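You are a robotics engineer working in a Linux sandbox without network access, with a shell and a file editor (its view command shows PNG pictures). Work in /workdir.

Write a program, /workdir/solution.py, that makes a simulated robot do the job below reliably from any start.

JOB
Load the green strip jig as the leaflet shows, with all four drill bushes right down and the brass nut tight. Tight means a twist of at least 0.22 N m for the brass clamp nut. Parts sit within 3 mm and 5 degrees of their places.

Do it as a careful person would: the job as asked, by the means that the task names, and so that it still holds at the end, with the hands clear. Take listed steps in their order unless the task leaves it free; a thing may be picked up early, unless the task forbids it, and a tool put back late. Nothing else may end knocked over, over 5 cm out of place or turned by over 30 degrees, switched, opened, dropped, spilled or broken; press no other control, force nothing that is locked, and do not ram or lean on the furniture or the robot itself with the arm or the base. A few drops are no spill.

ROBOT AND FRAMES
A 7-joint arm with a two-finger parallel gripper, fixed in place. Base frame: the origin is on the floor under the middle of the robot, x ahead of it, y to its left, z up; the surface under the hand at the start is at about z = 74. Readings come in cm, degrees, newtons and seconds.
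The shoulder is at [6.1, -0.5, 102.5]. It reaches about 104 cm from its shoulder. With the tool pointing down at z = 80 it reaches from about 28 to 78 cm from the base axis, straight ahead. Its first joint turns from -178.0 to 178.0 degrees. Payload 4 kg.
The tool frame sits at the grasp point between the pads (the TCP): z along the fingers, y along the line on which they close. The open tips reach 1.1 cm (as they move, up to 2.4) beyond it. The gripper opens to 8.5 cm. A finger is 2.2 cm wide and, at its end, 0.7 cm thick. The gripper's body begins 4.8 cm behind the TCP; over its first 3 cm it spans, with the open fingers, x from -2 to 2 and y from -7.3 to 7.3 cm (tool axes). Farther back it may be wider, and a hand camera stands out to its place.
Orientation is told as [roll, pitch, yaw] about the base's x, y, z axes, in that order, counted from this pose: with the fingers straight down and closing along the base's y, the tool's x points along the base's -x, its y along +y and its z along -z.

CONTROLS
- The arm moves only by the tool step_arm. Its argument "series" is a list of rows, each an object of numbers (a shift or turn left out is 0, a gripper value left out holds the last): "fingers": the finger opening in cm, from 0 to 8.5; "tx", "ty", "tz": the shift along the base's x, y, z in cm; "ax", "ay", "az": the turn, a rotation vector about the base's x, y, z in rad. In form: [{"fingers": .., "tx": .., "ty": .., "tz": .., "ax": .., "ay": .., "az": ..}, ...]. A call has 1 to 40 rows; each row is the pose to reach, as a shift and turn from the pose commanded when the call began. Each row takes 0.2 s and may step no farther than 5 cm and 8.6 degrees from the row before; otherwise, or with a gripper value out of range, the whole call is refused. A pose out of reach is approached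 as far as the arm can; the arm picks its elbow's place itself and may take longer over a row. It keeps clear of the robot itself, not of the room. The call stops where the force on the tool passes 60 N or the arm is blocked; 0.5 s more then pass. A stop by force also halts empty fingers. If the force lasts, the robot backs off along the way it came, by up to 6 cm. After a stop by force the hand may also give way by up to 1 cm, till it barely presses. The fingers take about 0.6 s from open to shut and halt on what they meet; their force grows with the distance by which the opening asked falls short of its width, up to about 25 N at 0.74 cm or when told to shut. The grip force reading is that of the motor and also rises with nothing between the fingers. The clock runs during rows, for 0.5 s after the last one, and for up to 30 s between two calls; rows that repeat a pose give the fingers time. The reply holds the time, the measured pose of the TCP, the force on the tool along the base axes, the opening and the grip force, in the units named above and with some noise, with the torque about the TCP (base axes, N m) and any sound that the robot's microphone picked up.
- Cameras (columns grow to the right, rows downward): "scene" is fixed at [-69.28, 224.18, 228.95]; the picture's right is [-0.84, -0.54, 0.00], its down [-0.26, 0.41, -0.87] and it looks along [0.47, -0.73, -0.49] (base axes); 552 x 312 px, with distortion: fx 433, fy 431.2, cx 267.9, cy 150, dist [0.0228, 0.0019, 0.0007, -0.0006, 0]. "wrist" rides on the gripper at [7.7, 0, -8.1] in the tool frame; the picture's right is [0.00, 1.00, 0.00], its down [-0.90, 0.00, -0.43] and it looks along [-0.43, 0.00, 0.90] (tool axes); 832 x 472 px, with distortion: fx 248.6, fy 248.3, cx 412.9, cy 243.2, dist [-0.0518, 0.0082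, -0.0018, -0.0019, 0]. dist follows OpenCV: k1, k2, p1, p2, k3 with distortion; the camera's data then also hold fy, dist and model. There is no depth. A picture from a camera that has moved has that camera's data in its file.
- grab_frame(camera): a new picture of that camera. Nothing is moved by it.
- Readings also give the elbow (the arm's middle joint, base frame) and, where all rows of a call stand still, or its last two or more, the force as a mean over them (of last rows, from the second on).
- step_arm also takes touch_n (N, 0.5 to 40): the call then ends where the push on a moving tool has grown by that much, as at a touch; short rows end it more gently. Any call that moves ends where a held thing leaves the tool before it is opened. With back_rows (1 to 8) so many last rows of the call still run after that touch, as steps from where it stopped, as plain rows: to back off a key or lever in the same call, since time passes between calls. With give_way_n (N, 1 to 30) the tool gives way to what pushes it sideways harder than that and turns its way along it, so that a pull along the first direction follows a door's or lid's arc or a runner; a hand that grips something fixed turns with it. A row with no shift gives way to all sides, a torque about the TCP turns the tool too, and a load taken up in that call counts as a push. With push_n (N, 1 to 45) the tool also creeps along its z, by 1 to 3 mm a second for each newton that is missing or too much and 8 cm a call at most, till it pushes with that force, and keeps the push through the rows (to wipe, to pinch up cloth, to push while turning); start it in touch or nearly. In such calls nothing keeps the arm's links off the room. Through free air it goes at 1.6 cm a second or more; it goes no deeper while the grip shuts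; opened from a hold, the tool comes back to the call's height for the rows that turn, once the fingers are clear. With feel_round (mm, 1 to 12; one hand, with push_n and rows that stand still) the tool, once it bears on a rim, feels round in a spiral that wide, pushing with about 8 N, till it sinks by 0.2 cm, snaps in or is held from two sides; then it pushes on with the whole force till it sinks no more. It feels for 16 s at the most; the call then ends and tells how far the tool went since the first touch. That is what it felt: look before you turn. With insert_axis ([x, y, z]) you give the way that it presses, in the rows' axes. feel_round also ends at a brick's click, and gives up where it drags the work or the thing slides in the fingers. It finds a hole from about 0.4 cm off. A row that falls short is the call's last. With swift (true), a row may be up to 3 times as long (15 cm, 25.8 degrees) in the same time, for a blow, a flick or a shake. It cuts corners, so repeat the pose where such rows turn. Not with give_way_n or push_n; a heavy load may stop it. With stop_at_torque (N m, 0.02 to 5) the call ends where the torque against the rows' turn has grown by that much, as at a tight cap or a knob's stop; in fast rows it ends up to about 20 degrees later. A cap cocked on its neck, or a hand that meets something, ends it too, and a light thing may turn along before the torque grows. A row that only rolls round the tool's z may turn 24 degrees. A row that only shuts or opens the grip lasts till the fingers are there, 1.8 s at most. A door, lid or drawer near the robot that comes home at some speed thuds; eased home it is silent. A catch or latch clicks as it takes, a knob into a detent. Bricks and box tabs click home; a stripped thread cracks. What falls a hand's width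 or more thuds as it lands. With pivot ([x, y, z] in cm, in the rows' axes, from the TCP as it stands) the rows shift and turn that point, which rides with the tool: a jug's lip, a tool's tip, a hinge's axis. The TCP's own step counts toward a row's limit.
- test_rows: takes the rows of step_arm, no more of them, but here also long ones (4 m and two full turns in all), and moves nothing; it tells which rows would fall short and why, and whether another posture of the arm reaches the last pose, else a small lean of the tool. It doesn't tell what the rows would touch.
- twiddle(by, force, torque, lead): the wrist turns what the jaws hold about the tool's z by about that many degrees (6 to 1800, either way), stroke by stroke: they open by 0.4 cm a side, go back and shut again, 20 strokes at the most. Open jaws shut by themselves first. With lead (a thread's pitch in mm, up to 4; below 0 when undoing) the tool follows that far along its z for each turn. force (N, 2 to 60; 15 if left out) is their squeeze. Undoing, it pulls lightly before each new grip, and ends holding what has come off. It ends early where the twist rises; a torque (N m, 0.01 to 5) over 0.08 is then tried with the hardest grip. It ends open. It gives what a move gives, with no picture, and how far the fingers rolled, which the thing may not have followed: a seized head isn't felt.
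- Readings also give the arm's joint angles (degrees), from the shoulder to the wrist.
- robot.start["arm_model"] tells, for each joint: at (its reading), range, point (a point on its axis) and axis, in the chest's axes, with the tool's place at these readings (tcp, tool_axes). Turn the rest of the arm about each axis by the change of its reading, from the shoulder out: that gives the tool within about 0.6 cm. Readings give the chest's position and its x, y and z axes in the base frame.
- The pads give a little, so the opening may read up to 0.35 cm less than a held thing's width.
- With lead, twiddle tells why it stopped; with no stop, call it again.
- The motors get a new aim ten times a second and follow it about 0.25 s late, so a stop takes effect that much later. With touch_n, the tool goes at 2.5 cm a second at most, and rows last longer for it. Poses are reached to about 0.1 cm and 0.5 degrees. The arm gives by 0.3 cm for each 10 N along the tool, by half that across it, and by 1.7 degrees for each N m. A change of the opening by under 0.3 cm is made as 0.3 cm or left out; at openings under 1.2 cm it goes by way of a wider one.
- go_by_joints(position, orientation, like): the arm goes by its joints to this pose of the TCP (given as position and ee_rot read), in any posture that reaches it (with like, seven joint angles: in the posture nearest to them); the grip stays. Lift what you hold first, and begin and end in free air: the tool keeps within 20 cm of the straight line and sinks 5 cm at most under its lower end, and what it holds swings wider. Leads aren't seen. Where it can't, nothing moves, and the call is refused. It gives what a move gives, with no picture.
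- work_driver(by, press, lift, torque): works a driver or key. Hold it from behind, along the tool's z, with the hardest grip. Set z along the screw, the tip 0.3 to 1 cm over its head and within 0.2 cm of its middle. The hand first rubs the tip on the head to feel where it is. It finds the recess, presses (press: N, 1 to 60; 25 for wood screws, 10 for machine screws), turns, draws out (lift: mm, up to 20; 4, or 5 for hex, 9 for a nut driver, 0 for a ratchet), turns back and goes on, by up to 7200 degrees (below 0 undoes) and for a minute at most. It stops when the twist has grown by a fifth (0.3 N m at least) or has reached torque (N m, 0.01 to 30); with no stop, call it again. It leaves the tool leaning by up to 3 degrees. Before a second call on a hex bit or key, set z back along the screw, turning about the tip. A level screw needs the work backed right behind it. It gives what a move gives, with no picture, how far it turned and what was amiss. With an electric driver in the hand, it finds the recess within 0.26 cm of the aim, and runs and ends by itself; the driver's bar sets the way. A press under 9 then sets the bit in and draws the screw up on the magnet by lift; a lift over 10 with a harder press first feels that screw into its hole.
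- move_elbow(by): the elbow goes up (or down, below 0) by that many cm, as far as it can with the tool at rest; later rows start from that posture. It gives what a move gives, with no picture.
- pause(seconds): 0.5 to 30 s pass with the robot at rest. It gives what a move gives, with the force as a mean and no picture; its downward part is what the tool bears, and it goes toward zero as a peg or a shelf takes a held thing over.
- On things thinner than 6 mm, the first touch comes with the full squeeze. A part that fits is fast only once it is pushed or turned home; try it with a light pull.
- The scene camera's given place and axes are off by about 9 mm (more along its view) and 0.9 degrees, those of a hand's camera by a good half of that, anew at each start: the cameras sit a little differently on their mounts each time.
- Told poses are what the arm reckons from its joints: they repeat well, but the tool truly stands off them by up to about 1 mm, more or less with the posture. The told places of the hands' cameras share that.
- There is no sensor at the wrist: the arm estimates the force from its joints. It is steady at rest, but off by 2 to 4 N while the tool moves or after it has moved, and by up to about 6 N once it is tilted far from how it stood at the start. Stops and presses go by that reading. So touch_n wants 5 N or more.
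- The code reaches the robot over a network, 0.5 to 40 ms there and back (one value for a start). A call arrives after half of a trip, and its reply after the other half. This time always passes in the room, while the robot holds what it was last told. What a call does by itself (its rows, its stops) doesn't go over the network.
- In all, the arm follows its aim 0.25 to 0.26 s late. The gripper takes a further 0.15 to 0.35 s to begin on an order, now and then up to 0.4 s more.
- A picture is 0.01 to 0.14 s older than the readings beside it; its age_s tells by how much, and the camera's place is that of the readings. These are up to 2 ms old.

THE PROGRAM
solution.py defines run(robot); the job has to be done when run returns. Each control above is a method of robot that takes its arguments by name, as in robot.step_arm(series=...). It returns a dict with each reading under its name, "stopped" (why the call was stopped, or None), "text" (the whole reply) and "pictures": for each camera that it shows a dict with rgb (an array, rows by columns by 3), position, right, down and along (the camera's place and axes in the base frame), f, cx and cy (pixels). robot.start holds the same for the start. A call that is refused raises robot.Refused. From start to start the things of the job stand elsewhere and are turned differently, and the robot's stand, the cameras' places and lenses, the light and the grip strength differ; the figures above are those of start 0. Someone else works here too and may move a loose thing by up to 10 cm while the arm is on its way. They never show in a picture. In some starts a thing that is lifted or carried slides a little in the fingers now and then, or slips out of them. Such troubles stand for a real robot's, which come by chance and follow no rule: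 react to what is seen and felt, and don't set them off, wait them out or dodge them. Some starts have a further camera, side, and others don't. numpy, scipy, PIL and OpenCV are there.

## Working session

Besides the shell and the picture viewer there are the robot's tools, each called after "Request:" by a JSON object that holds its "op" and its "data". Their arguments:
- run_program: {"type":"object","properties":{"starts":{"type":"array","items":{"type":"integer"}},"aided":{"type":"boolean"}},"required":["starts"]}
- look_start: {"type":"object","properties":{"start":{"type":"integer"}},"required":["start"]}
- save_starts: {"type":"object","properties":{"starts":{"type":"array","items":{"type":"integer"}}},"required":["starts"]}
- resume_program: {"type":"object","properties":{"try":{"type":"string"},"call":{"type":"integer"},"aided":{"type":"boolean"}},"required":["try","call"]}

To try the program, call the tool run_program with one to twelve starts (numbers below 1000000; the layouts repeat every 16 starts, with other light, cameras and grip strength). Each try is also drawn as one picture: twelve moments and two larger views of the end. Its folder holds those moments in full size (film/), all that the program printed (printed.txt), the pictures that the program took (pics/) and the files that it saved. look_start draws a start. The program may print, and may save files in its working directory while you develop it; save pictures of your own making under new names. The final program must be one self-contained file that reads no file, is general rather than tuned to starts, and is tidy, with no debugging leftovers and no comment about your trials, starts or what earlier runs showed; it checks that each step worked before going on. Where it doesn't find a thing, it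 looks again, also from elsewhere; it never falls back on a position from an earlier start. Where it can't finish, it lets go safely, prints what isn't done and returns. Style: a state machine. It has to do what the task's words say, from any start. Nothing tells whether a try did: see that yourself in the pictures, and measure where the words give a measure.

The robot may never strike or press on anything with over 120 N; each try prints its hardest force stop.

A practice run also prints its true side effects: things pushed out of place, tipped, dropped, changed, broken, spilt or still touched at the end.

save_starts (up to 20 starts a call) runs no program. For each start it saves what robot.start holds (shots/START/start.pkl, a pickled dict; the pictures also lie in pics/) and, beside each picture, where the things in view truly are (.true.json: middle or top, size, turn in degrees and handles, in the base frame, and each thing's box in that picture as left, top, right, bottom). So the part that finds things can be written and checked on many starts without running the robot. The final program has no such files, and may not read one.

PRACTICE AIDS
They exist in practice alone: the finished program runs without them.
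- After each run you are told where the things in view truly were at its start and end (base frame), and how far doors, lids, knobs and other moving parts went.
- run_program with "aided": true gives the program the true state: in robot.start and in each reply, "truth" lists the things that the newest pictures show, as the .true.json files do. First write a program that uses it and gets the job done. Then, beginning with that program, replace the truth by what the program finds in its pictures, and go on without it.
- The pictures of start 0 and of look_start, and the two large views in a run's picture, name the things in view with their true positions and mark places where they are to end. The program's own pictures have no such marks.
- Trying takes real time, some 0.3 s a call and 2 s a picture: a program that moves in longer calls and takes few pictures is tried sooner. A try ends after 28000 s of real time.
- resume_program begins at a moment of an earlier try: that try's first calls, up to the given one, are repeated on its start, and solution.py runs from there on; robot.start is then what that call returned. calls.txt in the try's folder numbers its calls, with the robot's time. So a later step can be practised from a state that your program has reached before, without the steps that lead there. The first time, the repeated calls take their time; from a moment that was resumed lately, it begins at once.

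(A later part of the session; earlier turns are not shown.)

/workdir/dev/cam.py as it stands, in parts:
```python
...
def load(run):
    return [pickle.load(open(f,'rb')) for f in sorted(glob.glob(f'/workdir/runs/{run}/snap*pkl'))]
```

View /workdir/dev/v.png

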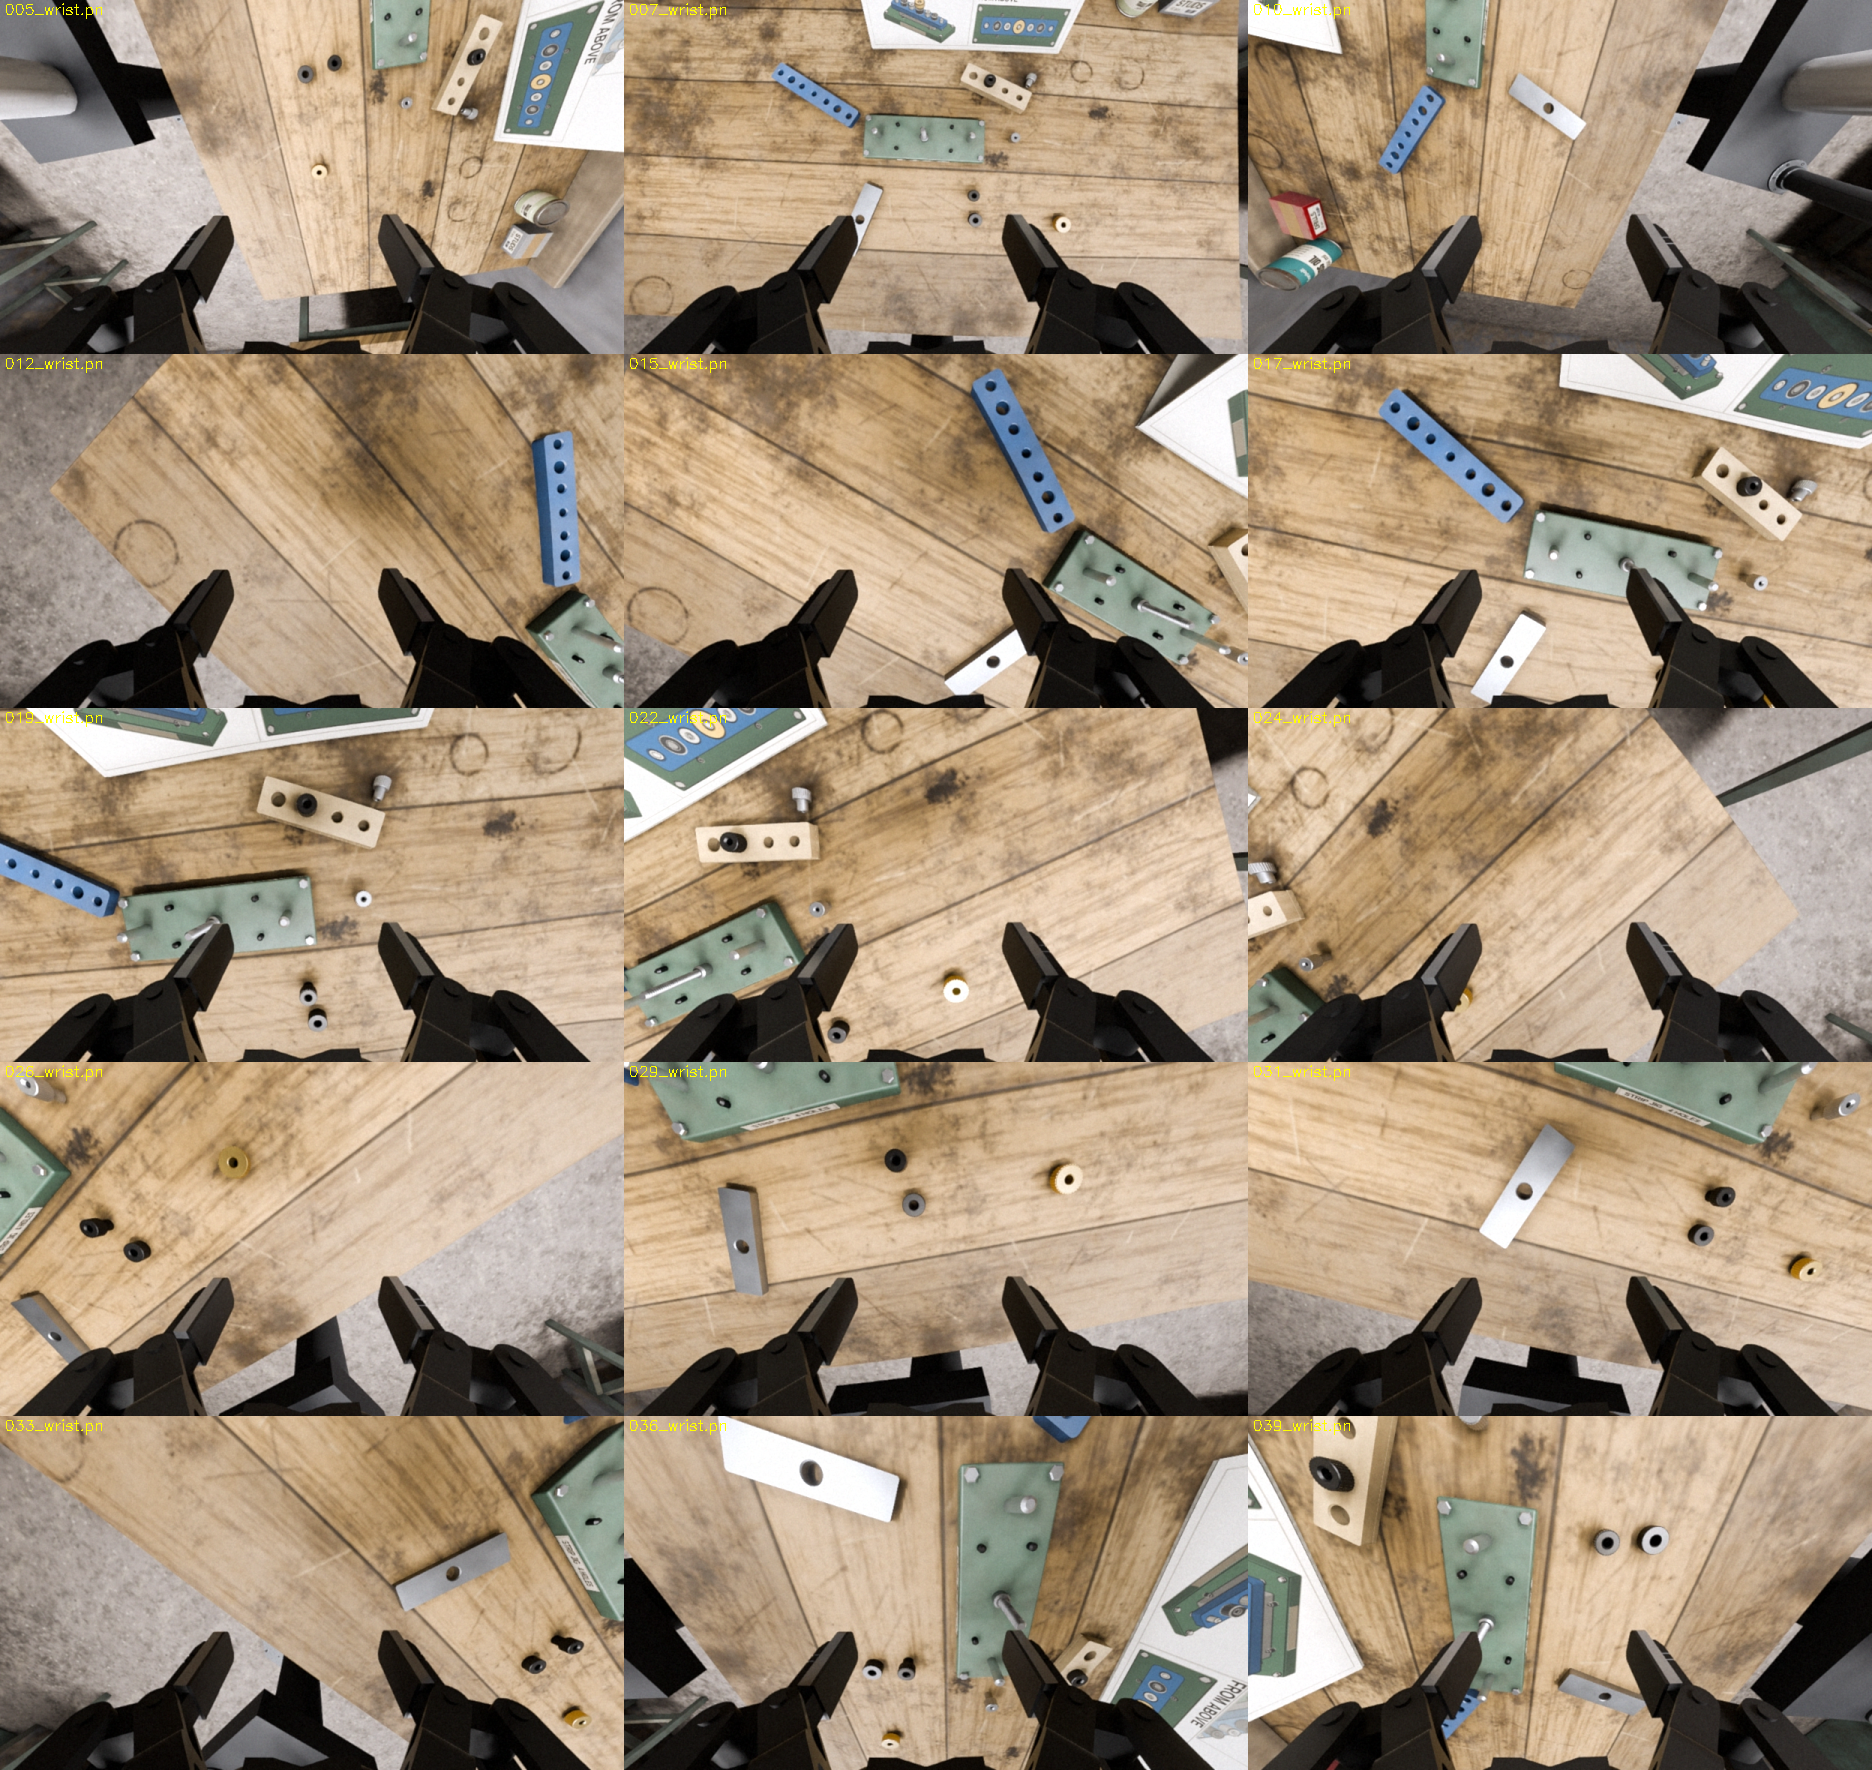

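```bash
mkdir -p /workdir/dev/src; cd /workdir/dev; cp ../solution.py survey_script.py
cat > src/00_head.py <<'E'
"""Load the green strip jig as its leaflet shows and tighten the brass nut.

Lengths are in cm, angles in degrees, forces in N and twists in N m.  A pose is
a 4 x 4 matrix.  The frame of a thing has its origin in the middle of its foot,
x along its length and z up, as the thing sits in the loaded jig.
"""

import itertools
from dataclasses import dataclass, field
from enum import Enum, auto

import cv2
import numpy as np
from scipy import fft, ndimage
from scipy.optimize import least_squares
from scipy.spatial.transform import Rotation

E
cat > src/10_geometry.py <<'E'

# ---------------------------------------------------------------- geometry

UP = np.array([0.0, 0.0, 1.0])


def shift(x=0.0, y=0.0, z=0.0):
    pose = np.eye(4)
    pose[:3, 3] = x, y, z
    return pose


def turn(axis, degrees):
    pose = np.eye(4)
    pose[:3, :3] = Rotation.from_euler(axis, degrees, degrees=True).as_matrix()
    return pose


def nudge(step):
    """The pose made of a shift and a rotation vector (rad)."""
    pose = shift(*step[:3])
    pose[:3, :3] = Rotation.from_rotvec(step[3:6]).as_matrix()
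    return pose


def inverse(pose):
    return np.linalg.inv(pose)


def carry(pose, points):
    return np.asarray(points, float) @ pose[:3, :3].T + pose[:3, 3]


def origin(pose):
    return pose[:3, 3].copy()


def bearing(vector):
    return float(np.degrees(np.arctan2(vector[1], vector[0])))


def toward(degrees):
    return np.array([np.cos(np.radians(degrees)), np.sin(np.radians(degrees)), 0.0])


def wrap(degrees, period=360.0):
    return (degrees + period / 2) % period - period / 2


def angle_between(a, b):
    return float(np.degrees(np.arctan2(np.linalg.norm(np.cross(a, b)), np.dot(a, b))))


def spread(low, high, spacing, least=2):
    """The middles of equal pieces, about `spacing` long, of an interval."""
    count = max(least, int(round((high - low) / spacing)))
    return low + (np.arange(count) + 0.5) * (high - low) / count


def ring(x, y, radius, z, spacing):
    """Points on a level circle, each followed by its tangent."""
    a = spread(0, 2 * np.pi, spacing / radius, 12)
    cos, sin = np.cos(a), np.sin(a)
    return np.column_stack([x + radius * cos, y + radius * sin, z + 0 * a, -sin, cos, 0 * a])


@dataclass(frozen=True)
class Box:
    low: tuple
    high: tuple

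    def edges(self, eye, spacing):
        """Points on the edges, each followed by its tangent."""
        rows = []
        for along in range(3):
            first, second = (along + 1) % 3, (along + 2) % 3
            run = spread(self.low[along], self.high[along], spacing)
            for a, b in itertools.product((self.low, self.high), repeat=2):
                edge = np.zeros((len(run), 6))
                edge[:, along], edge[:, first], edge[:, second] = run, a[first], b[second]
                edge[:, 3 + along] = 1
                rows.append(edge)
        return np.vstack(rows)

    def crossing(self, points, rays, skin):
        """Where lines `points + t * rays` enter and leave, as values of t."""
        a = (np.add(self.low, skin) - points) / rays
        b = (np.subtract(self.high, skin) - points) / rays
        return np.minimum(a, b).max(1), np.maximum(a, b).min(1)

    def distance(self, points):
        over = np.maximum(np.subtract(self.low, points), np.subtract(points, self.high))
        return np.linalg.norm(np.maximum(over, 0), axis=-1) + np.minimum(over.max(-1), 0)

    def surface(self, spacing):
        runs = [np.linspace(a, b, int(np.ceil((b - a) / spacing)) + 1) for a, b in zip(self.low, self.high)]
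        points = np.stack(np.meshgrid(*runs), -1).reshape(-1, 3)
        return points[self.distance(points) > -1e-6]


@dataclass(frozen=True)
class Rod:
    x: float
    y: float
    radius: float
    bottom: float
    top: float

    def edges(self, eye, spacing):
        """Points on both rims and on the outline as seen from `eye`, with tangents."""
        rows = [ring(self.x, self.y, self.radius, z, spacing) for z in (self.bottom, self.top)]
        offset = eye[:2] - (self.x, self.y)
        if np.hypot(*offset) > 3 * self.radius:
            half = np.degrees(np.arccos(self.radius / np.hypot(*offset)))
            run = spread(self.bottom, self.top, spacing)
            for side in (-half, half):
                edge = np.zeros((len(run), 6))
                edge[:, :3] = (self.x, self.y, 0) + self.radius * toward(bearing(offset) + side)
                edge[:, 2], edge[:, 5] = run, 1
                rows.append(edge)
        return np.vstack(rows)

    def crossing(self, points, rays, skin):
        """Where lines `points + t * rays` enter and leave, as values of t."""
        offset, run = points[:, :2] - (self.x, self.y), rays[:, :2]
        square = (run * run).sum(1)
        middle = -(offset * run).sum(1) / square
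        spare = middle ** 2 - ((offset * offset).sum(1) - (self.radius - skin) ** 2) / square
        half = np.sign(spare) * np.sqrt(np.abs(spare))
        a, b = (self.bottom + skin - points[:, 2]) / rays[:, 2], (self.top - skin - points[:, 2]) / rays[:, 2]
        return np.maximum(middle - half, np.minimum(a, b)), np.minimum(middle + half, np.maximum(a, b))

    def distance(self, points):
        out = np.hypot(points[..., 0] - self.x, points[..., 1] - self.y) - self.radius
        over = np.maximum(self.bottom - points[..., 2], points[..., 2] - self.top)
        return np.hypot(np.maximum(out, 0), np.maximum(over, 0)) + np.minimum(np.maximum(out, over), 0)

    def surface(self, spacing):
        levels = np.linspace(self.bottom, self.top, int(np.ceil((self.top - self.bottom) / spacing)) + 1)
        rims = [ring(self.x, self.y, self.radius, z, spacing)[:, :3] for z in levels]
        return np.vstack(rims + [[self.x, self.y, self.bottom], [self.x, self.y, self.top]])


def slab(length, width, bottom, top):
    return Box((-length / 2, -width / 2, bottom), (length / 2, width / 2, top))


class Shape:
    """Boxes and rods, with through holes given as (x, diameter)."""

    def __init__(self, name, solids, holes=(), spacing=0.25):
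        self.name, self.solids, self.holes, self.spacing = name, solids, holes, spacing
        self.surface = np.vstack([solid.surface(max(spacing, 0.4)) for solid in solids])
        self.length, self.width, self.height = np.ptp(self.surface, axis=0)
        self.middle = (self.surface.min(0) + self.surface.max(0)) / 2
        self.radius = np.linalg.norm(self.surface - self.middle, axis=1).max()
        self.round = all(isinstance(solid, Rod) for solid in solids)
        self.rims = [ring(x, 0, diameter / 2, z, min(spacing, 0.25)) for x, diameter in holes for z in (0, self.height)]

    def hides(self, points, eye, skin=0.03):
        """Which points lie behind the shape as seen from `eye` (all in its own frame)."""
        rays = eye - points
        rays[np.abs(rays) < 1e-9] = 1e-9
        hidden = np.zeros(len(points), bool)
        for solid in self.solids:
            enter, leave = solid.crossing(points, rays, skin)
            hidden |= (enter < leave) & (leave > 0) & (enter < 1)
        return hidden

    def outline(self, eye):
        """The edge points that can be seen from `eye`, and their tangents."""
        edges = np.vstack([solid.edges(eye, self.spacing) for solid in self.solids] + self.rims)
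        edges = edges[~self.hides(edges[:, :3], eye)]
        return edges[:, :3], edges[:, 3:]

    def distance(self, points):
        return np.min([solid.distance(points) for solid in self.solids], axis=0)


@dataclass(eq=False)
class Thing:
    shape: Shape
    pose: np.ndarray
    score: float = 0.0

    @property
    def middle(self):
        return carry(self.pose, self.shape.middle)

    @property
    def axis(self):
        return self.pose[:3, 2]

    @property
    def tilt(self):
        return angle_between(self.axis, UP)

    @property
    def surface(self):
        return carry(self.pose, self.shape.surface)

    def distance(self, points):
        return self.shape.distance(carry(inverse(self.pose), points))

    def hides(self, points, eye, skin):
        back = inverse(self.pose)
        return self.shape.hides(carry(back, points), carry(back, eye), skin)

E
cat > src/20_things.py <<'E'

# ---------------------------------------------------------------- the things of the job

BOTH = (-1, 1)
STRIP = Shape("steel strip", [slab(15, 4, 0, 1.2)], [(0, 1.85)], 0.4)
PLATE = Shape("blue plate", [slab(21.2, 4, 0, 1.4)],
              [(0, 1.15)] + [(s * x, d) for s in BOTH for x, d in ((3.3, 1.25), (6.2, 1.65), (9.2, 1.3))], 0.4)
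LARGE = Shape("large bush", [Rod(0, 0, 1.2, 1.4, 2.6), Rod(0, 0, 0.8, 0, 1.4)], [(0, 1.0)], 0.2)
SMALL = Shape("small bush", [Rod(0, 0, 1.0, 1.4, 2.6), Rod(0, 0, 0.6, 0, 1.4)], [(0, 0.6)], 0.2)
COLLAR = Shape("collar", [Rod(0, 0, 1.4, 0, 1.4)], [(0, 1.15)], 0.2)
NUT = Shape("brass nut", [Rod(0, 0, 1.7, 0, 1.8)], [(0, 1.0)], 0.2)
BLOCK = Shape("bush block", [slab(15, 4.4, 0, 1.9)], [(-5.4, 1.7), (-1.8, 1.7), (1.8, 1.3), (5.4, 1.3)], 0.4)
JIG = Shape("jig", [slab(24.5, 8.7, 0, 2.0), Rod(0, 0, 0.5, 2.0, 7.6)]
            + [Rod(s * 9.2, 0, 0.6, 2.0, 5.8) for s in BOTH]
            + [Rod(s * 5.5, t * 2.45, 0.4, 2.0, 2.7) for s in BOTH for t in BOTH]
            + [Rod(s * 11.6, t * 3.63, 0.5, 2.0, 2.4) for s in BOTH for t in BOTH], spacing=0.4)
LEAFLET = Shape("leaflet", [Box((-21, -0.1, 0), (21, 0.1, 29.7))], spacing=1.0)

E
cat > src/30_pictures.py <<'E'

# ---------------------------------------------------------------- pictures

EDGE_CONTRAST = 0.035    # slope of the log colour, per pixel, that counts as half an edge


def finger_tip(opening):
    """How far the finger tips reach beyond the TCP."""
    return np.sqrt(5.7 ** 2 - (opening / 2 - 0.5) ** 2) - 3.2


def finger_boxes(opening):
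    """Pad, finger root and links of both fingers, in the tool's frame."""
    tip, half = finger_tip(opening), opening / 2
    one = [(1.1, half, half + 0.75, tip - 3.75, tip),
           (1.35, half - 0.2, half + 1.6, tip - 5.2, tip - 3.7),
           (2.0, 0.0, half + 3.05, -7.8, tip - 5.2)]
    return [Box((-x, min(s * a, s * b), z0), (x, max(s * a, s * b), z1)) for x, a, b, z0, z1 in one for s in BOTH]


def edge_tensor(tones):
    """The sums over the colours of gx * gx, gx * gy and gy * gy."""
    gx = cv2.Scharr(tones, cv2.CV_32F, 1, 0, scale=1 / 32)
    gy = cv2.Scharr(tones, cv2.CV_32F, 0, 1, scale=1 / 32)
    total = np.ones((1, 3), np.float32)
    return [cv2.transform(product, total) for product in (gx * gx, gx * gy, gy * gy)]


def sample(image, pixels):
    pixels = np.asarray(pixels, np.float32)
    return cv2.remap(image, pixels[..., 0], pixels[..., 1], cv2.INTER_LINEAR, borderMode=cv2.BORDER_REPLICATE)


class Shot:
    """A picture of the hand's camera, freed of distortion, with the tool's pose."""

    def __init__(self, picture, tool, opening, mount=None):
        self.tool = tool
        self.lens = np.array([[picture["f"], 0, picture["cx"]],
                              [0, picture.get("fy", picture["f"]), picture["cy"]], [0, 0, 1.0]])
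        rgb = np.ascontiguousarray(picture["rgb"], np.uint8)
        self.size = rgb.shape[1::-1]
        maps = cv2.initUndistortRectifyMap(self.lens, np.array(picture.get("dist", [0.0] * 5), float),
                                           None, self.lens, self.size, cv2.CV_32FC1)
        self.rgb = cv2.remap(rgb, *maps, cv2.INTER_CUBIC, borderMode=cv2.BORDER_REPLICATE)
        logs = np.log(cv2.GaussianBlur(self.rgb.astype(np.float32), (0, 0), 0.6) + 20)
        # Tones: brightness, redness (red against blue) and greenness.
        self.tones = cv2.transform(logs, np.float32([[0.3, 0.5, 0.2], [1, 0, -1], [-0.5, 1, -0.5]]))
        self.tensor = cv2.merge(edge_tensor(self.tones))
        # The told axes of the camera, set at the TCP; the mount leads from there to the camera.
        self.stem = shift(*origin(tool))
        self.stem[:3, :3] = Rotation.from_matrix(
            np.column_stack([picture["right"], picture["down"], picture["along"]])).as_matrix()
        self.mount_at(shift(*carry(inverse(self.stem), picture["position"])) if mount is None else mount)
        self.clear = self._clear_of_fingers(opening)

    def mount_at(self, mount):
        self.mount = mount
        self.camera = self.stem @ mount
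        self.eye = origin(self.camera)
        self.matrix = self.lens @ inverse(self.camera)[:3]

    def _clear_of_fingers(self, opening):
        mask = np.zeros(self.size[::-1], np.uint8)
        mask[3:-3, 3:-3] = 1
        for box in finger_boxes(opening):
            corners = self.pixels(carry(self.tool, list(itertools.product(*zip(box.low, box.high)))))
            cv2.fillConvexPoly(mask, cv2.convexHull(corners.round().astype(np.int32)), 0)
        return cv2.erode(mask, np.ones((5, 5), np.uint8))

    def pixels(self, points):
        rays = points @ self.matrix[:, :3].T + self.matrix[:, 3]
        return rays[..., :2] / np.maximum(rays[..., 2:], 1e-3)

    def shows(self, points):
        column, row = np.clip(self.pixels(points), 0, np.subtract(self.size, 1)).round().astype(int).T
        return (self.clear[row, column] > 0) & ((points - self.eye) @ self.camera[:3, 2] > 1)

    def flatten(self, image, grid, z):
        """The image as it falls on the level plane at height z, and where that is valid."""
        warp = self.matrix @ np.array([[grid.step, 0, grid.low[0]], [0, grid.step, grid.low[1]], [0, 0, z], [0, 0, 1]])
        flat = cv2.warpPerspective(image, warp, grid.size, flags=cv2.INTER_LINEAR | cv2.WARP_INVERSE_MAP,
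                                   borderMode=cv2.BORDER_REPLICATE)
        valid = cv2.warpPerspective(self.clear, warp, grid.size, flags=cv2.INTER_NEAREST | cv2.WARP_INVERSE_MAP)
        return flat, (valid > 0) & (warp[2, 0] * grid.columns + warp[2, 1] * grid.rows + warp[2, 2] > 1)


class Grid:
    """A map of the bench as seen from above: columns run along x, rows along y."""

    def __init__(self, low, high, step):
        self.low, self.step = np.array(low[:2], float), step
        self.size = tuple(int(n) for n in np.ceil((np.array(high[:2]) - self.low) / step))
        self.columns = np.arange(self.size[0], dtype=np.float32)[None]
        self.rows = np.arange(self.size[1], dtype=np.float32)[:, None]

    def points(self, cells, z):
        cells = np.asarray(cells, float)
        return np.concatenate([self.low + self.step * cells, np.full(cells.shape[:-1] + (1,), z)], -1)

    def cells(self, points):
        return (np.asarray(points)[..., :2] - self.low) / self.step

    def away_from(self, point):
        column, row = self.cells(point).astype(np.float32)
        return np.hypot(self.columns - column, self.rows - row) * np.float32(self.step)


def match_grain(shots, bench, coarse):
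    """Patches of the bench top that two shots share: both shots' indices and camera rays."""
    eyes = np.array([shot.eye for shot in shots])
    grid = Grid(eyes.min(0) - 30, eyes.max(0) + 30, 0.11)
    maps = []
    for shot in shots:
        flat, valid = shot.flatten(np.ascontiguousarray(shot.tones[..., 0]), grid, bench)
        grain = cv2.GaussianBlur(flat, (0, 0), 0.8) - cv2.GaussianBlur(flat, (0, 0), 6)
        valid &= grid.away_from(shot.eye) < 1.2 * (shot.eye[2] - bench)
        maps.append((np.clip(grain * 600 + 128, 0, 255).astype(np.uint8),
                     cv2.erode(valid.astype(np.uint8), np.ones((35, 35), np.uint8), borderValue=0)))
    pairs, cells = [], []
    for i, j in itertools.combinations(range(len(shots)), 2):
        left, top, width, height = cv2.boundingRect(maps[i][1] & maps[j][1])
        if min(width, height) < 60:
            continue
        window = np.s_[top - 17:top + height + 17, left - 17:left + width + 17]
        first, second = maps[i][0][window].copy(), maps[j][0][window].copy()
        here = cv2.goodFeaturesToTrack(first, 60, 0.005, 20, mask=maps[i][1][window] & maps[j][1][window], blockSize=13)
        if here is None:
            continue
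        there, tracked, _ = cv2.calcOpticalFlowPyrLK(first, second, here, None, winSize=(25, 25), maxLevel=2 * coarse)
        for a, b in zip(here[tracked > 0], there[tracked > 0]):
            if np.abs(a - b).max() < (30 if coarse else 3):
                patches = (cv2.getRectSubPix(first, (25, 25), a.tolist()),
                           cv2.getRectSubPix(second, (25, 25), np.clip(b, 0, (width + 33, height + 33)).tolist()))
                if cv2.matchTemplate(*patches, cv2.TM_CCOEFF_NORMED)[0, 0] > 0.8:
                    pairs.append((i, j))
                    cells.append(np.array([a, b]) + (left - 17, top - 17))
    pairs = np.array(pairs, int).reshape(-1, 2)
    points = grid.points(np.reshape(cells, (-1, 2, 2)), bench)
    axes = np.array([shot.camera[:3, :3] for shot in shots])
    return pairs, np.einsum("npij,npi->npj", axes[pairs], points - eyes[pairs])


def calibrate(shots, bench):
    """Find the camera's true mount and the bench's height from the grain of the wood.

    The shots are given the new mount.  Returns the height, or None if too little matched.
    """
    told, stems = shots[0].mount, np.array([shot.stem for shot in shots])
    guess = np.zeros(7)
    for coarse in (True, True, False):
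        pairs, rays = match_grain(shots, bench + guess[6], coarse)
        if len(pairs) < 80:
            return None

        def gaps(values):
            cameras = (stems @ told @ nudge(values))[pairs]
            world, eyes = np.einsum("npij,npj->npi", cameras[..., :3, :3], rays), cameras[..., :3, 3]
            hits = eyes + world * (bench + values[6] - eyes[..., 2:]) / world[..., 2:]
            return (hits[:, 0, :2] - hits[:, 1, :2]).ravel()

        for scale in (0.15, 0.03):
            guess = least_squares(gaps, guess, loss="cauchy", f_scale=scale).x
        for shot in shots:
            shot.mount_at(told @ nudge(guess))
    return bench + guess[6] if np.median(np.abs(gaps(guess))) < 0.1 else None

E
cat > build.sh <<'E'
#!/bin/bash
# build.sh [extra files...]  -> solution.py ; always dev/sol.py without extras
cd /workdir/dev; cat src/*.py > sol.py; cat src/*.py "$@" > ../solution.py
E
chmod +x build.sh
cat > data.py <<'E'
import sys,pickle,glob,os,time
sys.path.insert(0,'/workdir/dev')
os.system('cd /workdir/dev; cat src/*.py > sol.py')
from sol import *
import sol
SETS=sorted([os.path.basename(p) for p in glob.glob('/workdir/runs/009_*')+glob.glob('/workdir/runs/010_*')],key=lambda s:int(s.split('start')[1])%16)
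def tool_of(r):
    T=shift(*r['position']); T[:3,:3]=Rotation.from_euler('xyz',r['ee_rot'],degrees=True).as_matrix()@np.diag([-1.,1,-1]); return T
def raw(run): return [pickle.load(open(f,'rb')) for f in sorted(glob.glob(f'/workdir/runs/{run}/snap*pkl'))]
def shots_of(D,mount=None):
    S=[]
    for d in D:
        S.append(Shot(d['pic'],tool_of(d['reading']),d['reading']['grip_width'],mount)); mount=S[0].mount
    return S
def truth_of(D):
    T={}
    for d in D:
        for t in d['truth'] or []: T[(t['name'],round(t['centre'][0]),round(t['centre'][1]))]=t
    return list(T.values())
def cal(run):
    return pickle.load(open('/workdir/dev/cal.pkl','rb'))[run]
def loadset(run):
    D=raw(run); m,b=cal(run); return shots_of(D,m),b,truth_of(D)
def save(im,name='v.png'): cv2.imwrite('/workdir/dev/'+name,im[...,::-1] if im.ndim==3 else im)
E
cat > t_cal.py <<'E'
from data import *
C={}
for run in SETS:
    D=raw(run); t=time.time(); S=shots_of(D); t1=time.time(); m0=S[0].mount
    b=calibrate(S[:15],74.0); m=S[0].mount; d=inverse(m0)@m
    out=f'{run} {t1-t:.1f} {time.time()-t1:.1f} {b:.3f} {d[:3,3].round(2)} {np.degrees(Rotation.from_matrix(d[:3,:3]).as_rotvec()).round(2)}'
    C[run]=(m,b)
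    S=shots_of(D[:3]); t=time.time(); b3=calibrate(S,74.0); d=inverse(m)@S[0].mount
    print(out,'| 3 high:',b3 and round(b3,2),d[:3,3].round(2),np.degrees(Rotation.from_matrix(d[:3,:3]).as_rotvec()).round(2))
pickle.dump(C,open('cal.pkl','wb'))
E
python3 t_cal.py
```

```text
010_start16 0.4 3.3 73.864 [ 0.61 -0.25 -0.2 ] [-0.48  0.15  0.1 ] | 3 high: 73.86 [-0.09  0.02  0.  ] [0.02 0.12 0.04]
010_start17 0.2 3.3 73.987 [ 0.22  0.23 -0.49] [-0.66 -0.58  0.75] | 3 high: 74.66 [-0.09 -0.08 -0.27] [-0.19  0.12  0.01]
010_start18 0.2 3.3 73.980 [-0.16 -0.35  1.15] [-0.27 -0.07  0.31] | 3 high: 73.21 [ 0.   -0.01  0.39] [ 0.07 -0.    0.01]
010_start19 0.2 3.4 74.053 [ 0.07  0.24 -1.38] [ 0.62  0.21 -0.45] | 3 high: 74.25 [ 0.01 -0.02 -0.1 ] [-0.05 -0.01 -0.01]
009_start4 0.2 3.3 74.059 [ 0.38 -0.52 -0.54] [0.4  0.05 0.17] | 3 high: 73.75 [ 0.04 -0.02  0.14] [ 0.   -0.04  0.01]
009_start5 0.3 3.1 74.103 [0.2  0.35 0.98] [-0.57  0.05  0.48] | 3 high: None [-0.2  -0.34 -0.98] [ 0.57 -0.05 -0.48]
010_start22 0.2 3.3 74.002 [-0.18 -0.06 -0.02] [ 0.12  0.17 -0.01] | 3 high: 74.15 [ 0.   -0.05 -0.03] [-0.1  -0.07  0.07]
009_start7 0.2 3.3 74.102 [0.41 0.53 1.18] [ 0.14  0.12 -0.03] | 3 high: None [-0.4  -0.53 -1.18] [-0.14 -0.12  0.03]
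009_start8 0.3 3.4 74.025 [ 0.31  0.07 -1.37] [ 0.17  0.21 -0.28] | 3 high: 73.6 [ 0.04 -0.01  0.22] [ 0.01 -0.03  0.01]
010_start25 0.2 3.4 74.126 [-0.3   0.43  0.01] [-0.36  0.33  0.19] | 3 high: 74.16 [-0.03 -0.01 -0.05] [-0.02  0.07 -0.03]
010_start26 0.2 3.1 74.064 [ 0.29 -0.06  0.71] [ 0.08 -0.08  0.55] | 3 high: 73.93 [-0.03  0.04  0.07] [0.07 0.04 0.01]
009_start11 0.3 3.4 74.023 [-0.02 -0.08 -0.64] [-0.8   0.08  0.32] | 3 high: 73.12 [0.03 0.05 0.35] [ 0.16 -0.05  0.03]
010_start28 0.3 3.2 74.017 [ 0.03 -0.31  0.21] [ 0.29 -0.07  0.22] | 3 high: 73.29 [0.02 0.02 0.36] [ 0.08 -0.01  0.  ]
009_start13 0.2 3.2 74.036 [ 0.35 -0.26  0.74] [-0.6  -0.28 -0.75] | 3 high: 74.13 [ 0.05 -0.04 -0.02] [-0.06 -0.05 -0.05]
010_start30 0.2 3.0 74.057 [-0.19 -0.24 -1.1 ] [-0.19  0.62 -0.05] | 3 high: 73.3 [-0.01 -0.02  0.35] [ 0.04 -0.01  0.03]
010_start31 0.2 3.2 73.990 [0.09 0.07 0.12] [-0.    0.31  0.48] | 3 high: 72.71 [ 0.03 -0.    0.59] [ 0.09 -0.03 -0.02]
```

```bash
cd /workdir/dev
cat > src/40_finding.py <<'E'

# ---------------------------------------------------------------- finding things by their edges

LEVEL = np.eye(6)[[0, 1, 5]]    # the freedoms of a thing on a level surface: x, y and yaw


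def visible_edges(thing, shot, others=()):
    """A thing's edge points in view: places, pixels and their normals in the picture."""
    points, tangents = thing.shape.outline(carry(inverse(thing.pose), shot.eye))
    points, tangents = carry(thing.pose, points), tangents @ thing.pose[:3, :3].T
    keep = shot.shows(points)
    for other in others:
        if other is not thing and keep.any():
            keep &= ~other.hides(points, shot.eye, 0.03)
    points, tangents = points[keep], tangents[keep]
    pixels = shot.pixels(points)
    run = shot.pixels(points + 0.01 * tangents) - pixels
    return points, pixels, run[:, ::-1] * (1, -1) / (np.linalg.norm(run, axis=1, keepdims=True) + 1e-9)


def edge_profile(shot, pixels, normals, offsets):
    """Along each normal: the squared slope across the edge, and how much it is that edge (-1 to 1)."""
    xx, xy, yy = np.moveaxis(sample(shot.tensor, pixels[:, None] + offsets[:, None] * normals[:, None]), -1, 0)
    nx, ny = normals[:, :1], normals[:, 1:]
    across = xx * nx * nx + 2 * xy * nx * ny + yy * ny * ny
    return across, (2 * across - xx - yy) / (xx + yy + EDGE_CONTRAST ** 2)


def edge_scores(thing, shots, others=()):
    """For each shot, how many of the thing's edge points are in view and their mean match."""
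    counts, means = np.zeros(len(shots)), np.zeros(len(shots))
    for i, shot in enumerate(shots):
        _, pixels, normals = visible_edges(thing, shot, others)
        if len(pixels):
            counts[i], means[i] = len(pixels), edge_profile(shot, pixels, normals, np.zeros(1))[1].mean()
    return counts, means


def edge_score(thing, shots, others=()):
    counts, means = edge_scores(thing, shots, others)
    return float(counts @ means / (counts.sum() + 15))


def fit(thing, shots, others=(), freedoms=LEVEL, slack=(3, 2, 1.5, 1, 1)):
    """Move a thing until its edges lie on those in the shots; `slack` is the search width in pixels."""
    thing = Thing(thing.shape, thing.pose)
    for width in slack:
        offsets, centre = np.arange(-2.5 * width, 2.5 * width + 0.1, 0.5), thing.middle
        slopes, gaps, weights = [], [], []
        for shot in shots:
            points, pixels, normals = visible_edges(thing, shot, others)
            if len(points) < 5:
                continue
            across, match = edge_profile(shot, pixels, normals, offsets)
            left, mid, right = (np.sqrt(np.maximum(a, 0)) for a in (across[:, :-2], across[:, 1:-1], across[:, 2:]))
            merit = np.where((mid > left) & (mid >= right), np.maximum(match[:, 1:-1], 0), 0)
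            merit = merit * np.exp(-0.5 * (offsets[1:-1] / width) ** 2)
            best = np.arange(len(points)), merit.argmax(1)
            bend = np.minimum(left[best] - 2 * mid[best] + right[best], -1e-9)
            gaps.append(offsets[1:-1][best[1]] + 0.25 * np.clip((left[best] - right[best]) / bend, -1, 1))
            weights.append(merit[best])
            pull = np.stack([((shot.pixels(points + 0.01 * axis) - pixels) * normals).sum(1) * 100
                             for axis in np.eye(3)], 1)
            slopes.append(np.hstack([pull, np.cross(points - centre, pull)]) @ freedoms.T)
        if not slopes:
            break
        slopes, gaps, weights = np.vstack(slopes), np.concatenate(gaps), np.concatenate(weights)
        step = np.zeros(len(freedoms))
        for _ in range(4):
            weighted = slopes.T * weights / (1 + ((gaps - slopes @ step) / (0.6 * width)) ** 2)
            step = np.linalg.solve(weighted @ slopes + 20 * np.eye(len(step)), weighted @ gaps)
        thing.pose = shift(*centre) @ nudge(step @ freedoms) @ shift(*-centre) @ thing.pose
    thing.score = edge_score(thing, shots, others)
    return thing


def direction_map(shots, grid, z):
    """The edges on the level plane at height z, agreed between the shots, as exp(2i * angle)."""
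    total = np.zeros(grid.size[::-1], np.complex64)
    weights = np.zeros(grid.size[::-1], np.float32)
    for shot in shots:
        flat, valid = shot.flatten(shot.tones, grid, z)
        if not valid.any():
            continue
        height = np.float32(shot.eye[2] - z)
        squared = grid.away_from(shot.eye) ** 2 + height ** 2
        weight = valid * (height / squared) ** 2
        xx, xy, yy = edge_tensor(flat)
        faint = np.float32(EDGE_CONTRAST * grid.step * shot.lens[0, 0]) ** 2 / squared
        total += (xx - yy + np.complex64(2j) * xy) * (weight / (xx + yy + faint))
        weights += weight
    return total / (weights + np.float32(2e-4))


def sweep(shape, rest, yaws, directions, grid, z, count):
    """The best places for a shape in a direction map: (score, pose), best first.

    `rest` is the shape's pose at yaw 0 over the origin; its edges near height z are matched.
    """
    points, tangents = shape.outline(carry(inverse(rest), (0, 0, 1000)))
    points, tangents = carry(rest, points), tangents @ rest[:3, :3].T
    keep = (np.abs(points[:, 2] - z) < 0.75) & (np.abs(tangents[:, 2]) < 0.8)
    places, sides = points[keep] @ (1, 1j, 0) / grid.step, -np.exp(2j * np.angle(tangents[keep] @ (1, 1j, 0)))
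    size = [fft.next_fast_len(n + int(np.abs(places).max()) + 2) for n in directions.shape]
    spectrum = fft.fft2(directions, size)
    best, best_yaw = np.full(directions.shape, -1, np.float32), np.zeros(directions.shape, np.float32)
    for yaw in yaws:
        spin = np.exp(1j * np.radians(yaw))
        stamp, cells = np.zeros(size, np.complex64), places * spin
        np.add.at(stamp, (cells.imag.round().astype(int), cells.real.round().astype(int)), sides * spin ** 2 / len(cells))
        score = fft.ifft2(spectrum * fft.fft2(stamp).conj()).real[:grid.size[1], :grid.size[0]]
        best_yaw[score > best] = yaw
        np.maximum(best, score, out=best)
    rows, columns = np.nonzero(best == ndimage.maximum_filter(best, int(1.5 / grid.step)))
    return [(float(best[r, c]), shift(*grid.points((c, r), 0)) @ turn("z", best_yaw[r, c]) @ rest)
            for r, c in sorted(zip(rows, columns), key=lambda cell: -best[cell])[:count]]

E
cat >> data.py <<'E'
def draw(shot,things,scale=1,others=None,img=None):
    im=cv2.resize(shot.rgb if img is None else img,None,fx=scale,fy=scale,interpolation=cv2.INTER_CUBIC)
    for t in things:
        _,px,_=visible_edges(t,shot,things if others is None else others)
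        for p in px: cv2.circle(im,tuple(((p+0.5)*scale*16-8).round().astype(int)),10 if scale>2 else 6,(255,0,255),-1,cv2.LINE_AA,4)
    return im
def crop(shot,things,P,half,out=300,others=None,gamma=1):
    c=shot.pixels(np.array(P,float)); hp=half*shot.lens[0,0]/((np.array(P)-shot.eye)@shot.camera[:3,2]); s=out/2/hp
    M=np.array([[s,0,out/2-s*c[0]],[0,s,out/2-s*c[1]]]); im=cv2.warpAffine(shot.rgb,M,(out,out),flags=cv2.INTER_CUBIC)
    if gamma!=1: im=(255*(im/255.)**gamma).astype(np.uint8)
    for t in things:
        _,px,_=visible_edges(t,shot,things if others is None else others)
        for p in px: cv2.circle(im,tuple(((M[:,:2]@p+M[:,2])*16).round().astype(int)),14,(255,0,255),-1,cv2.LINE_AA,4)
    return im
def sheet(ims,cols,name='v.png'):
    ims=list(ims)
    while len(ims)%cols: ims.append(ims[0]*0)
    save(np.vstack([np.hstack(ims[i:i+cols]) for i in range(0,len(ims),cols)]),name)
def label(im,t): im=np.ascontiguousarray(im); cv2.putText(im,t,(3,13),0,0.45,(0,0,0),3); cv2.putText(im,t,(3,13),0,0.45,(255,255,0),1); return im
NAME={'steel wear strip':STRIP,'blue bush plate':PLATE,'large drill bush':LARGE,'small drill bush':SMALL,'clamp collar':COLLAR,'brass clamp nut':NUT,'drill bush block':BLOCK}
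E
cat > t1.py <<'E'
from data import *
S,b,T=loadset('009_start8')
g=Grid((35,-45),(100,60),0.125)
t=time.time(); d=direction_map(S[:13],g,b+1.3); d2=direction_map(S[:13],g,b+2.6); print(time.time()-t)
def col(d): return cv2.cvtColor(np.dstack([(np.angle(d)%(2*np.pi))*90/np.pi,np.full(d.shape,255),np.clip(abs(d)*280,0,255)]).astype(np.uint8),cv2.COLOR_HSV2RGB)
m=S[5].rgb.copy(); m[S[5].clear==0]//=2; m[S[5].clear==0]+=np.uint8([0,60,0])
im=np.hstack([col(d),col(d2)]); im=np.vstack([im,cv2.copyMakeBorder(m,0,0,0,im.shape[1]-m.shape[1],0)]); save(im)
E
python3 t1.py
```

```text
0.44417357444763184
```

View /workdir/dev/v.png

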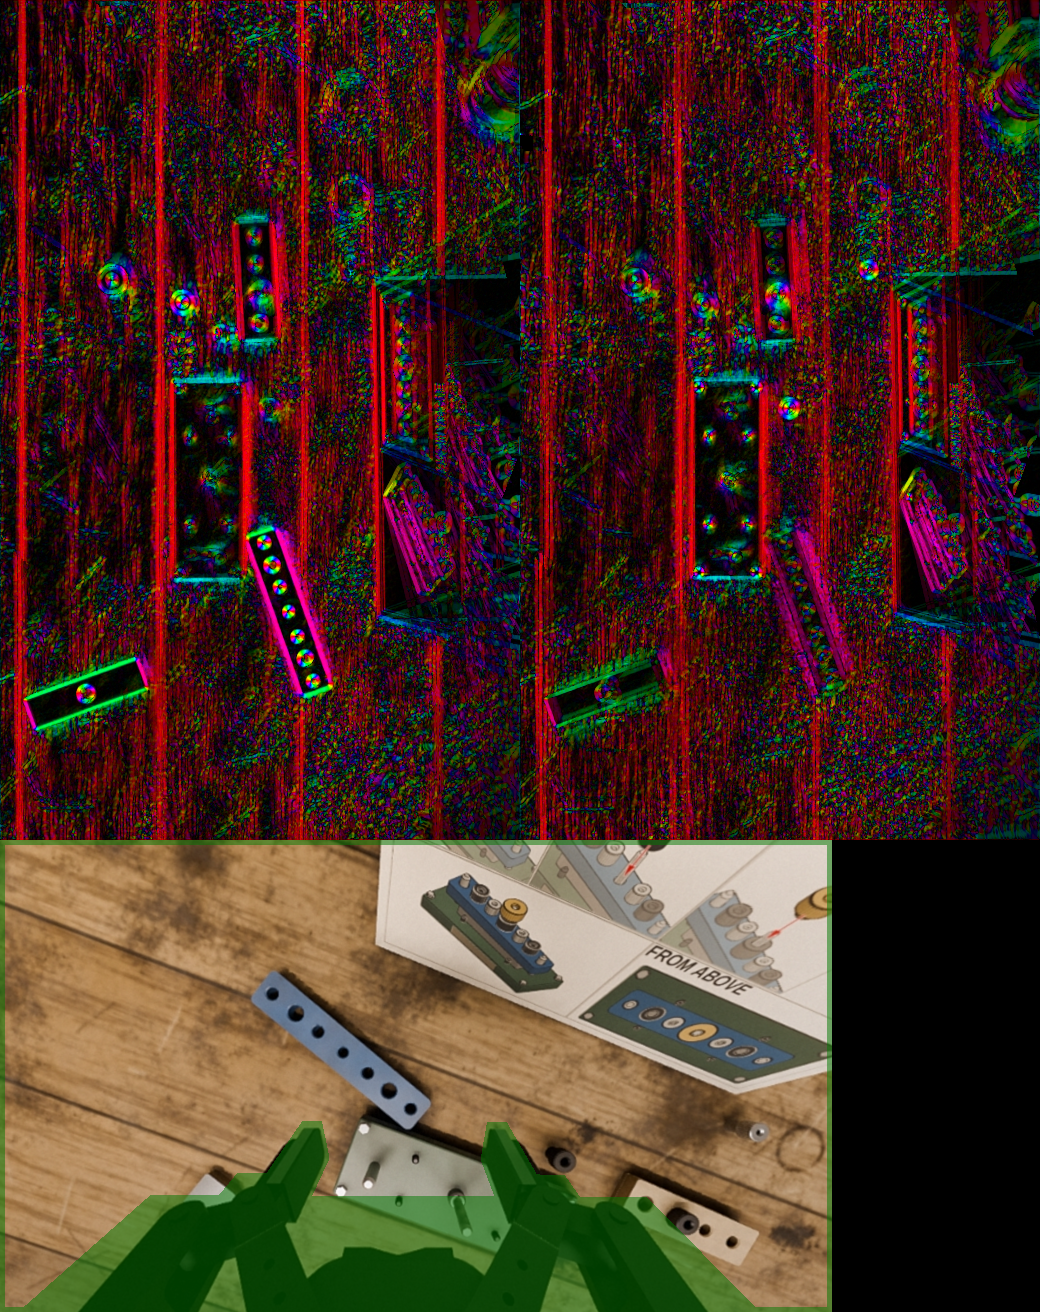

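```bash
cd /workdir/dev
python3 - <<'E'
import re
s=open('src/30_pictures.py').read()
s=s.replace('''        self.tool = tool
        self.lens''','''        self.tool, self.opening = tool, opening
        self.lens''').replace('''
        self.clear = self._clear_of_fingers(opening)
''','\n').replace('''inverse(self.camera)[:3]

    def _clear_of_fingers(self, opening):''','''inverse(self.camera)[:3]
        self.clear = self._clear_of_fingers()

    def _clear_of_fingers(self):''').replace('finger_boxes(opening):\n            corners','finger_boxes(self.opening):\n            corners')
open('src/30_pictures.py','w').write(s)
E
ls ../runs/005_start0/*.pkl ../runs/006_start0/*.pkl | xargs -n1 basename | tr '\n' ' '
cat > t1.py <<'E'
from data import *
S,b,T=loadset('009_start8'); S2,_,_=loadset('009_start7')
D=raw('004_start0')[:28]; S0=shots_of(D); b0=calibrate(S0,74.); print(b0); m=S0[0].mount
C=pickle.load(open('cal.pkl','rb')); C['004_start0']=C['005_start0']=C['006_start0']=(m,b0); pickle.dump(C,open('cal.pkl','wb'))
S5=shots_of(raw('005_start0'),m); S6=shots_of(raw('006_start0'),m); print([s.opening for s in S5+S6])
ims=[]
for s in [S[5],S2[5],[x for x in S5 if 3.8<x.opening<4.2][0],[x for x in S6 if 1.8<x.opening<2.1][0]]:
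    im=(255*(s.rgb/255.)**0.5).astype(np.uint8)
    for box in finger_boxes(s.opening):
        c=np.array(list(itertools.product(*zip(box.low,box.high)))); p=s.pixels(carry(s.tool,c))
        for i,j in itertools.combinations(range(8),2):
            if (c[i]!=c[j]).sum()==1: cv2.line(im,tuple(p[i].round().astype(int)),tuple(p[j].round().astype(int)),(255,0,255),1)
    ims.append(im[150:])
sheet(ims,2)
E
python3 t1.py
```

```text
snap_00.pkl snap_01.pkl snap_02.pkl snap_03.pkl snap_04.pkl snap_05.pkl snap_06.pkl snap_07.pkl snap_08.pkl snap_09.pkl snap_10.pkl snap_11.pkl snap_12.pkl snap_13.pkl snap_14.pkl snap_15.pkl snap_16.pkl snap_17.pkl snap_18.pkl snap_19.pkl snap_00.pkl snap_01.pkl snap_02.pkl snap_03.pkl snap_04.pkl snap_05.pkl snap_06.pkl snap_07.pkl snap_08.pkl snap_09.pkl snap_10.pkl snap_11.pkl snap_12.pkl snap_13.pkl snap_14.pkl snap_15.pkl snap_16.pkl snap_17.pkl snap_18.pkl snap_19.pkl snap_20.pkl snap_21.pkl snap_22.pkl snap_23.pkl snap_24.pkl snap_25.pkl snap_26.pkl 73.99341120457974
[6.01, 6.01, 3.99, 3.99, 3.99, 3.99, 3.99, 5.48, 5.48, 5.48, 5.97, 5.97, 3.99, 3.99, 3.99, 3.99, 5.48, 5.48, 5.48, 5.48, 2.31, 2.31, 2.31, 3.63, 2.41, 2.41, 2.41, 3.6, 1.91, 1.91, 1.91, 3.17, 1.95, 1.95, 1.95, 3.17, 2.81, 2.81, 2.81, 3.99, 3.4, 3.4, 3.4, 5.08, 5.08, 5.12, 5.12]
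```

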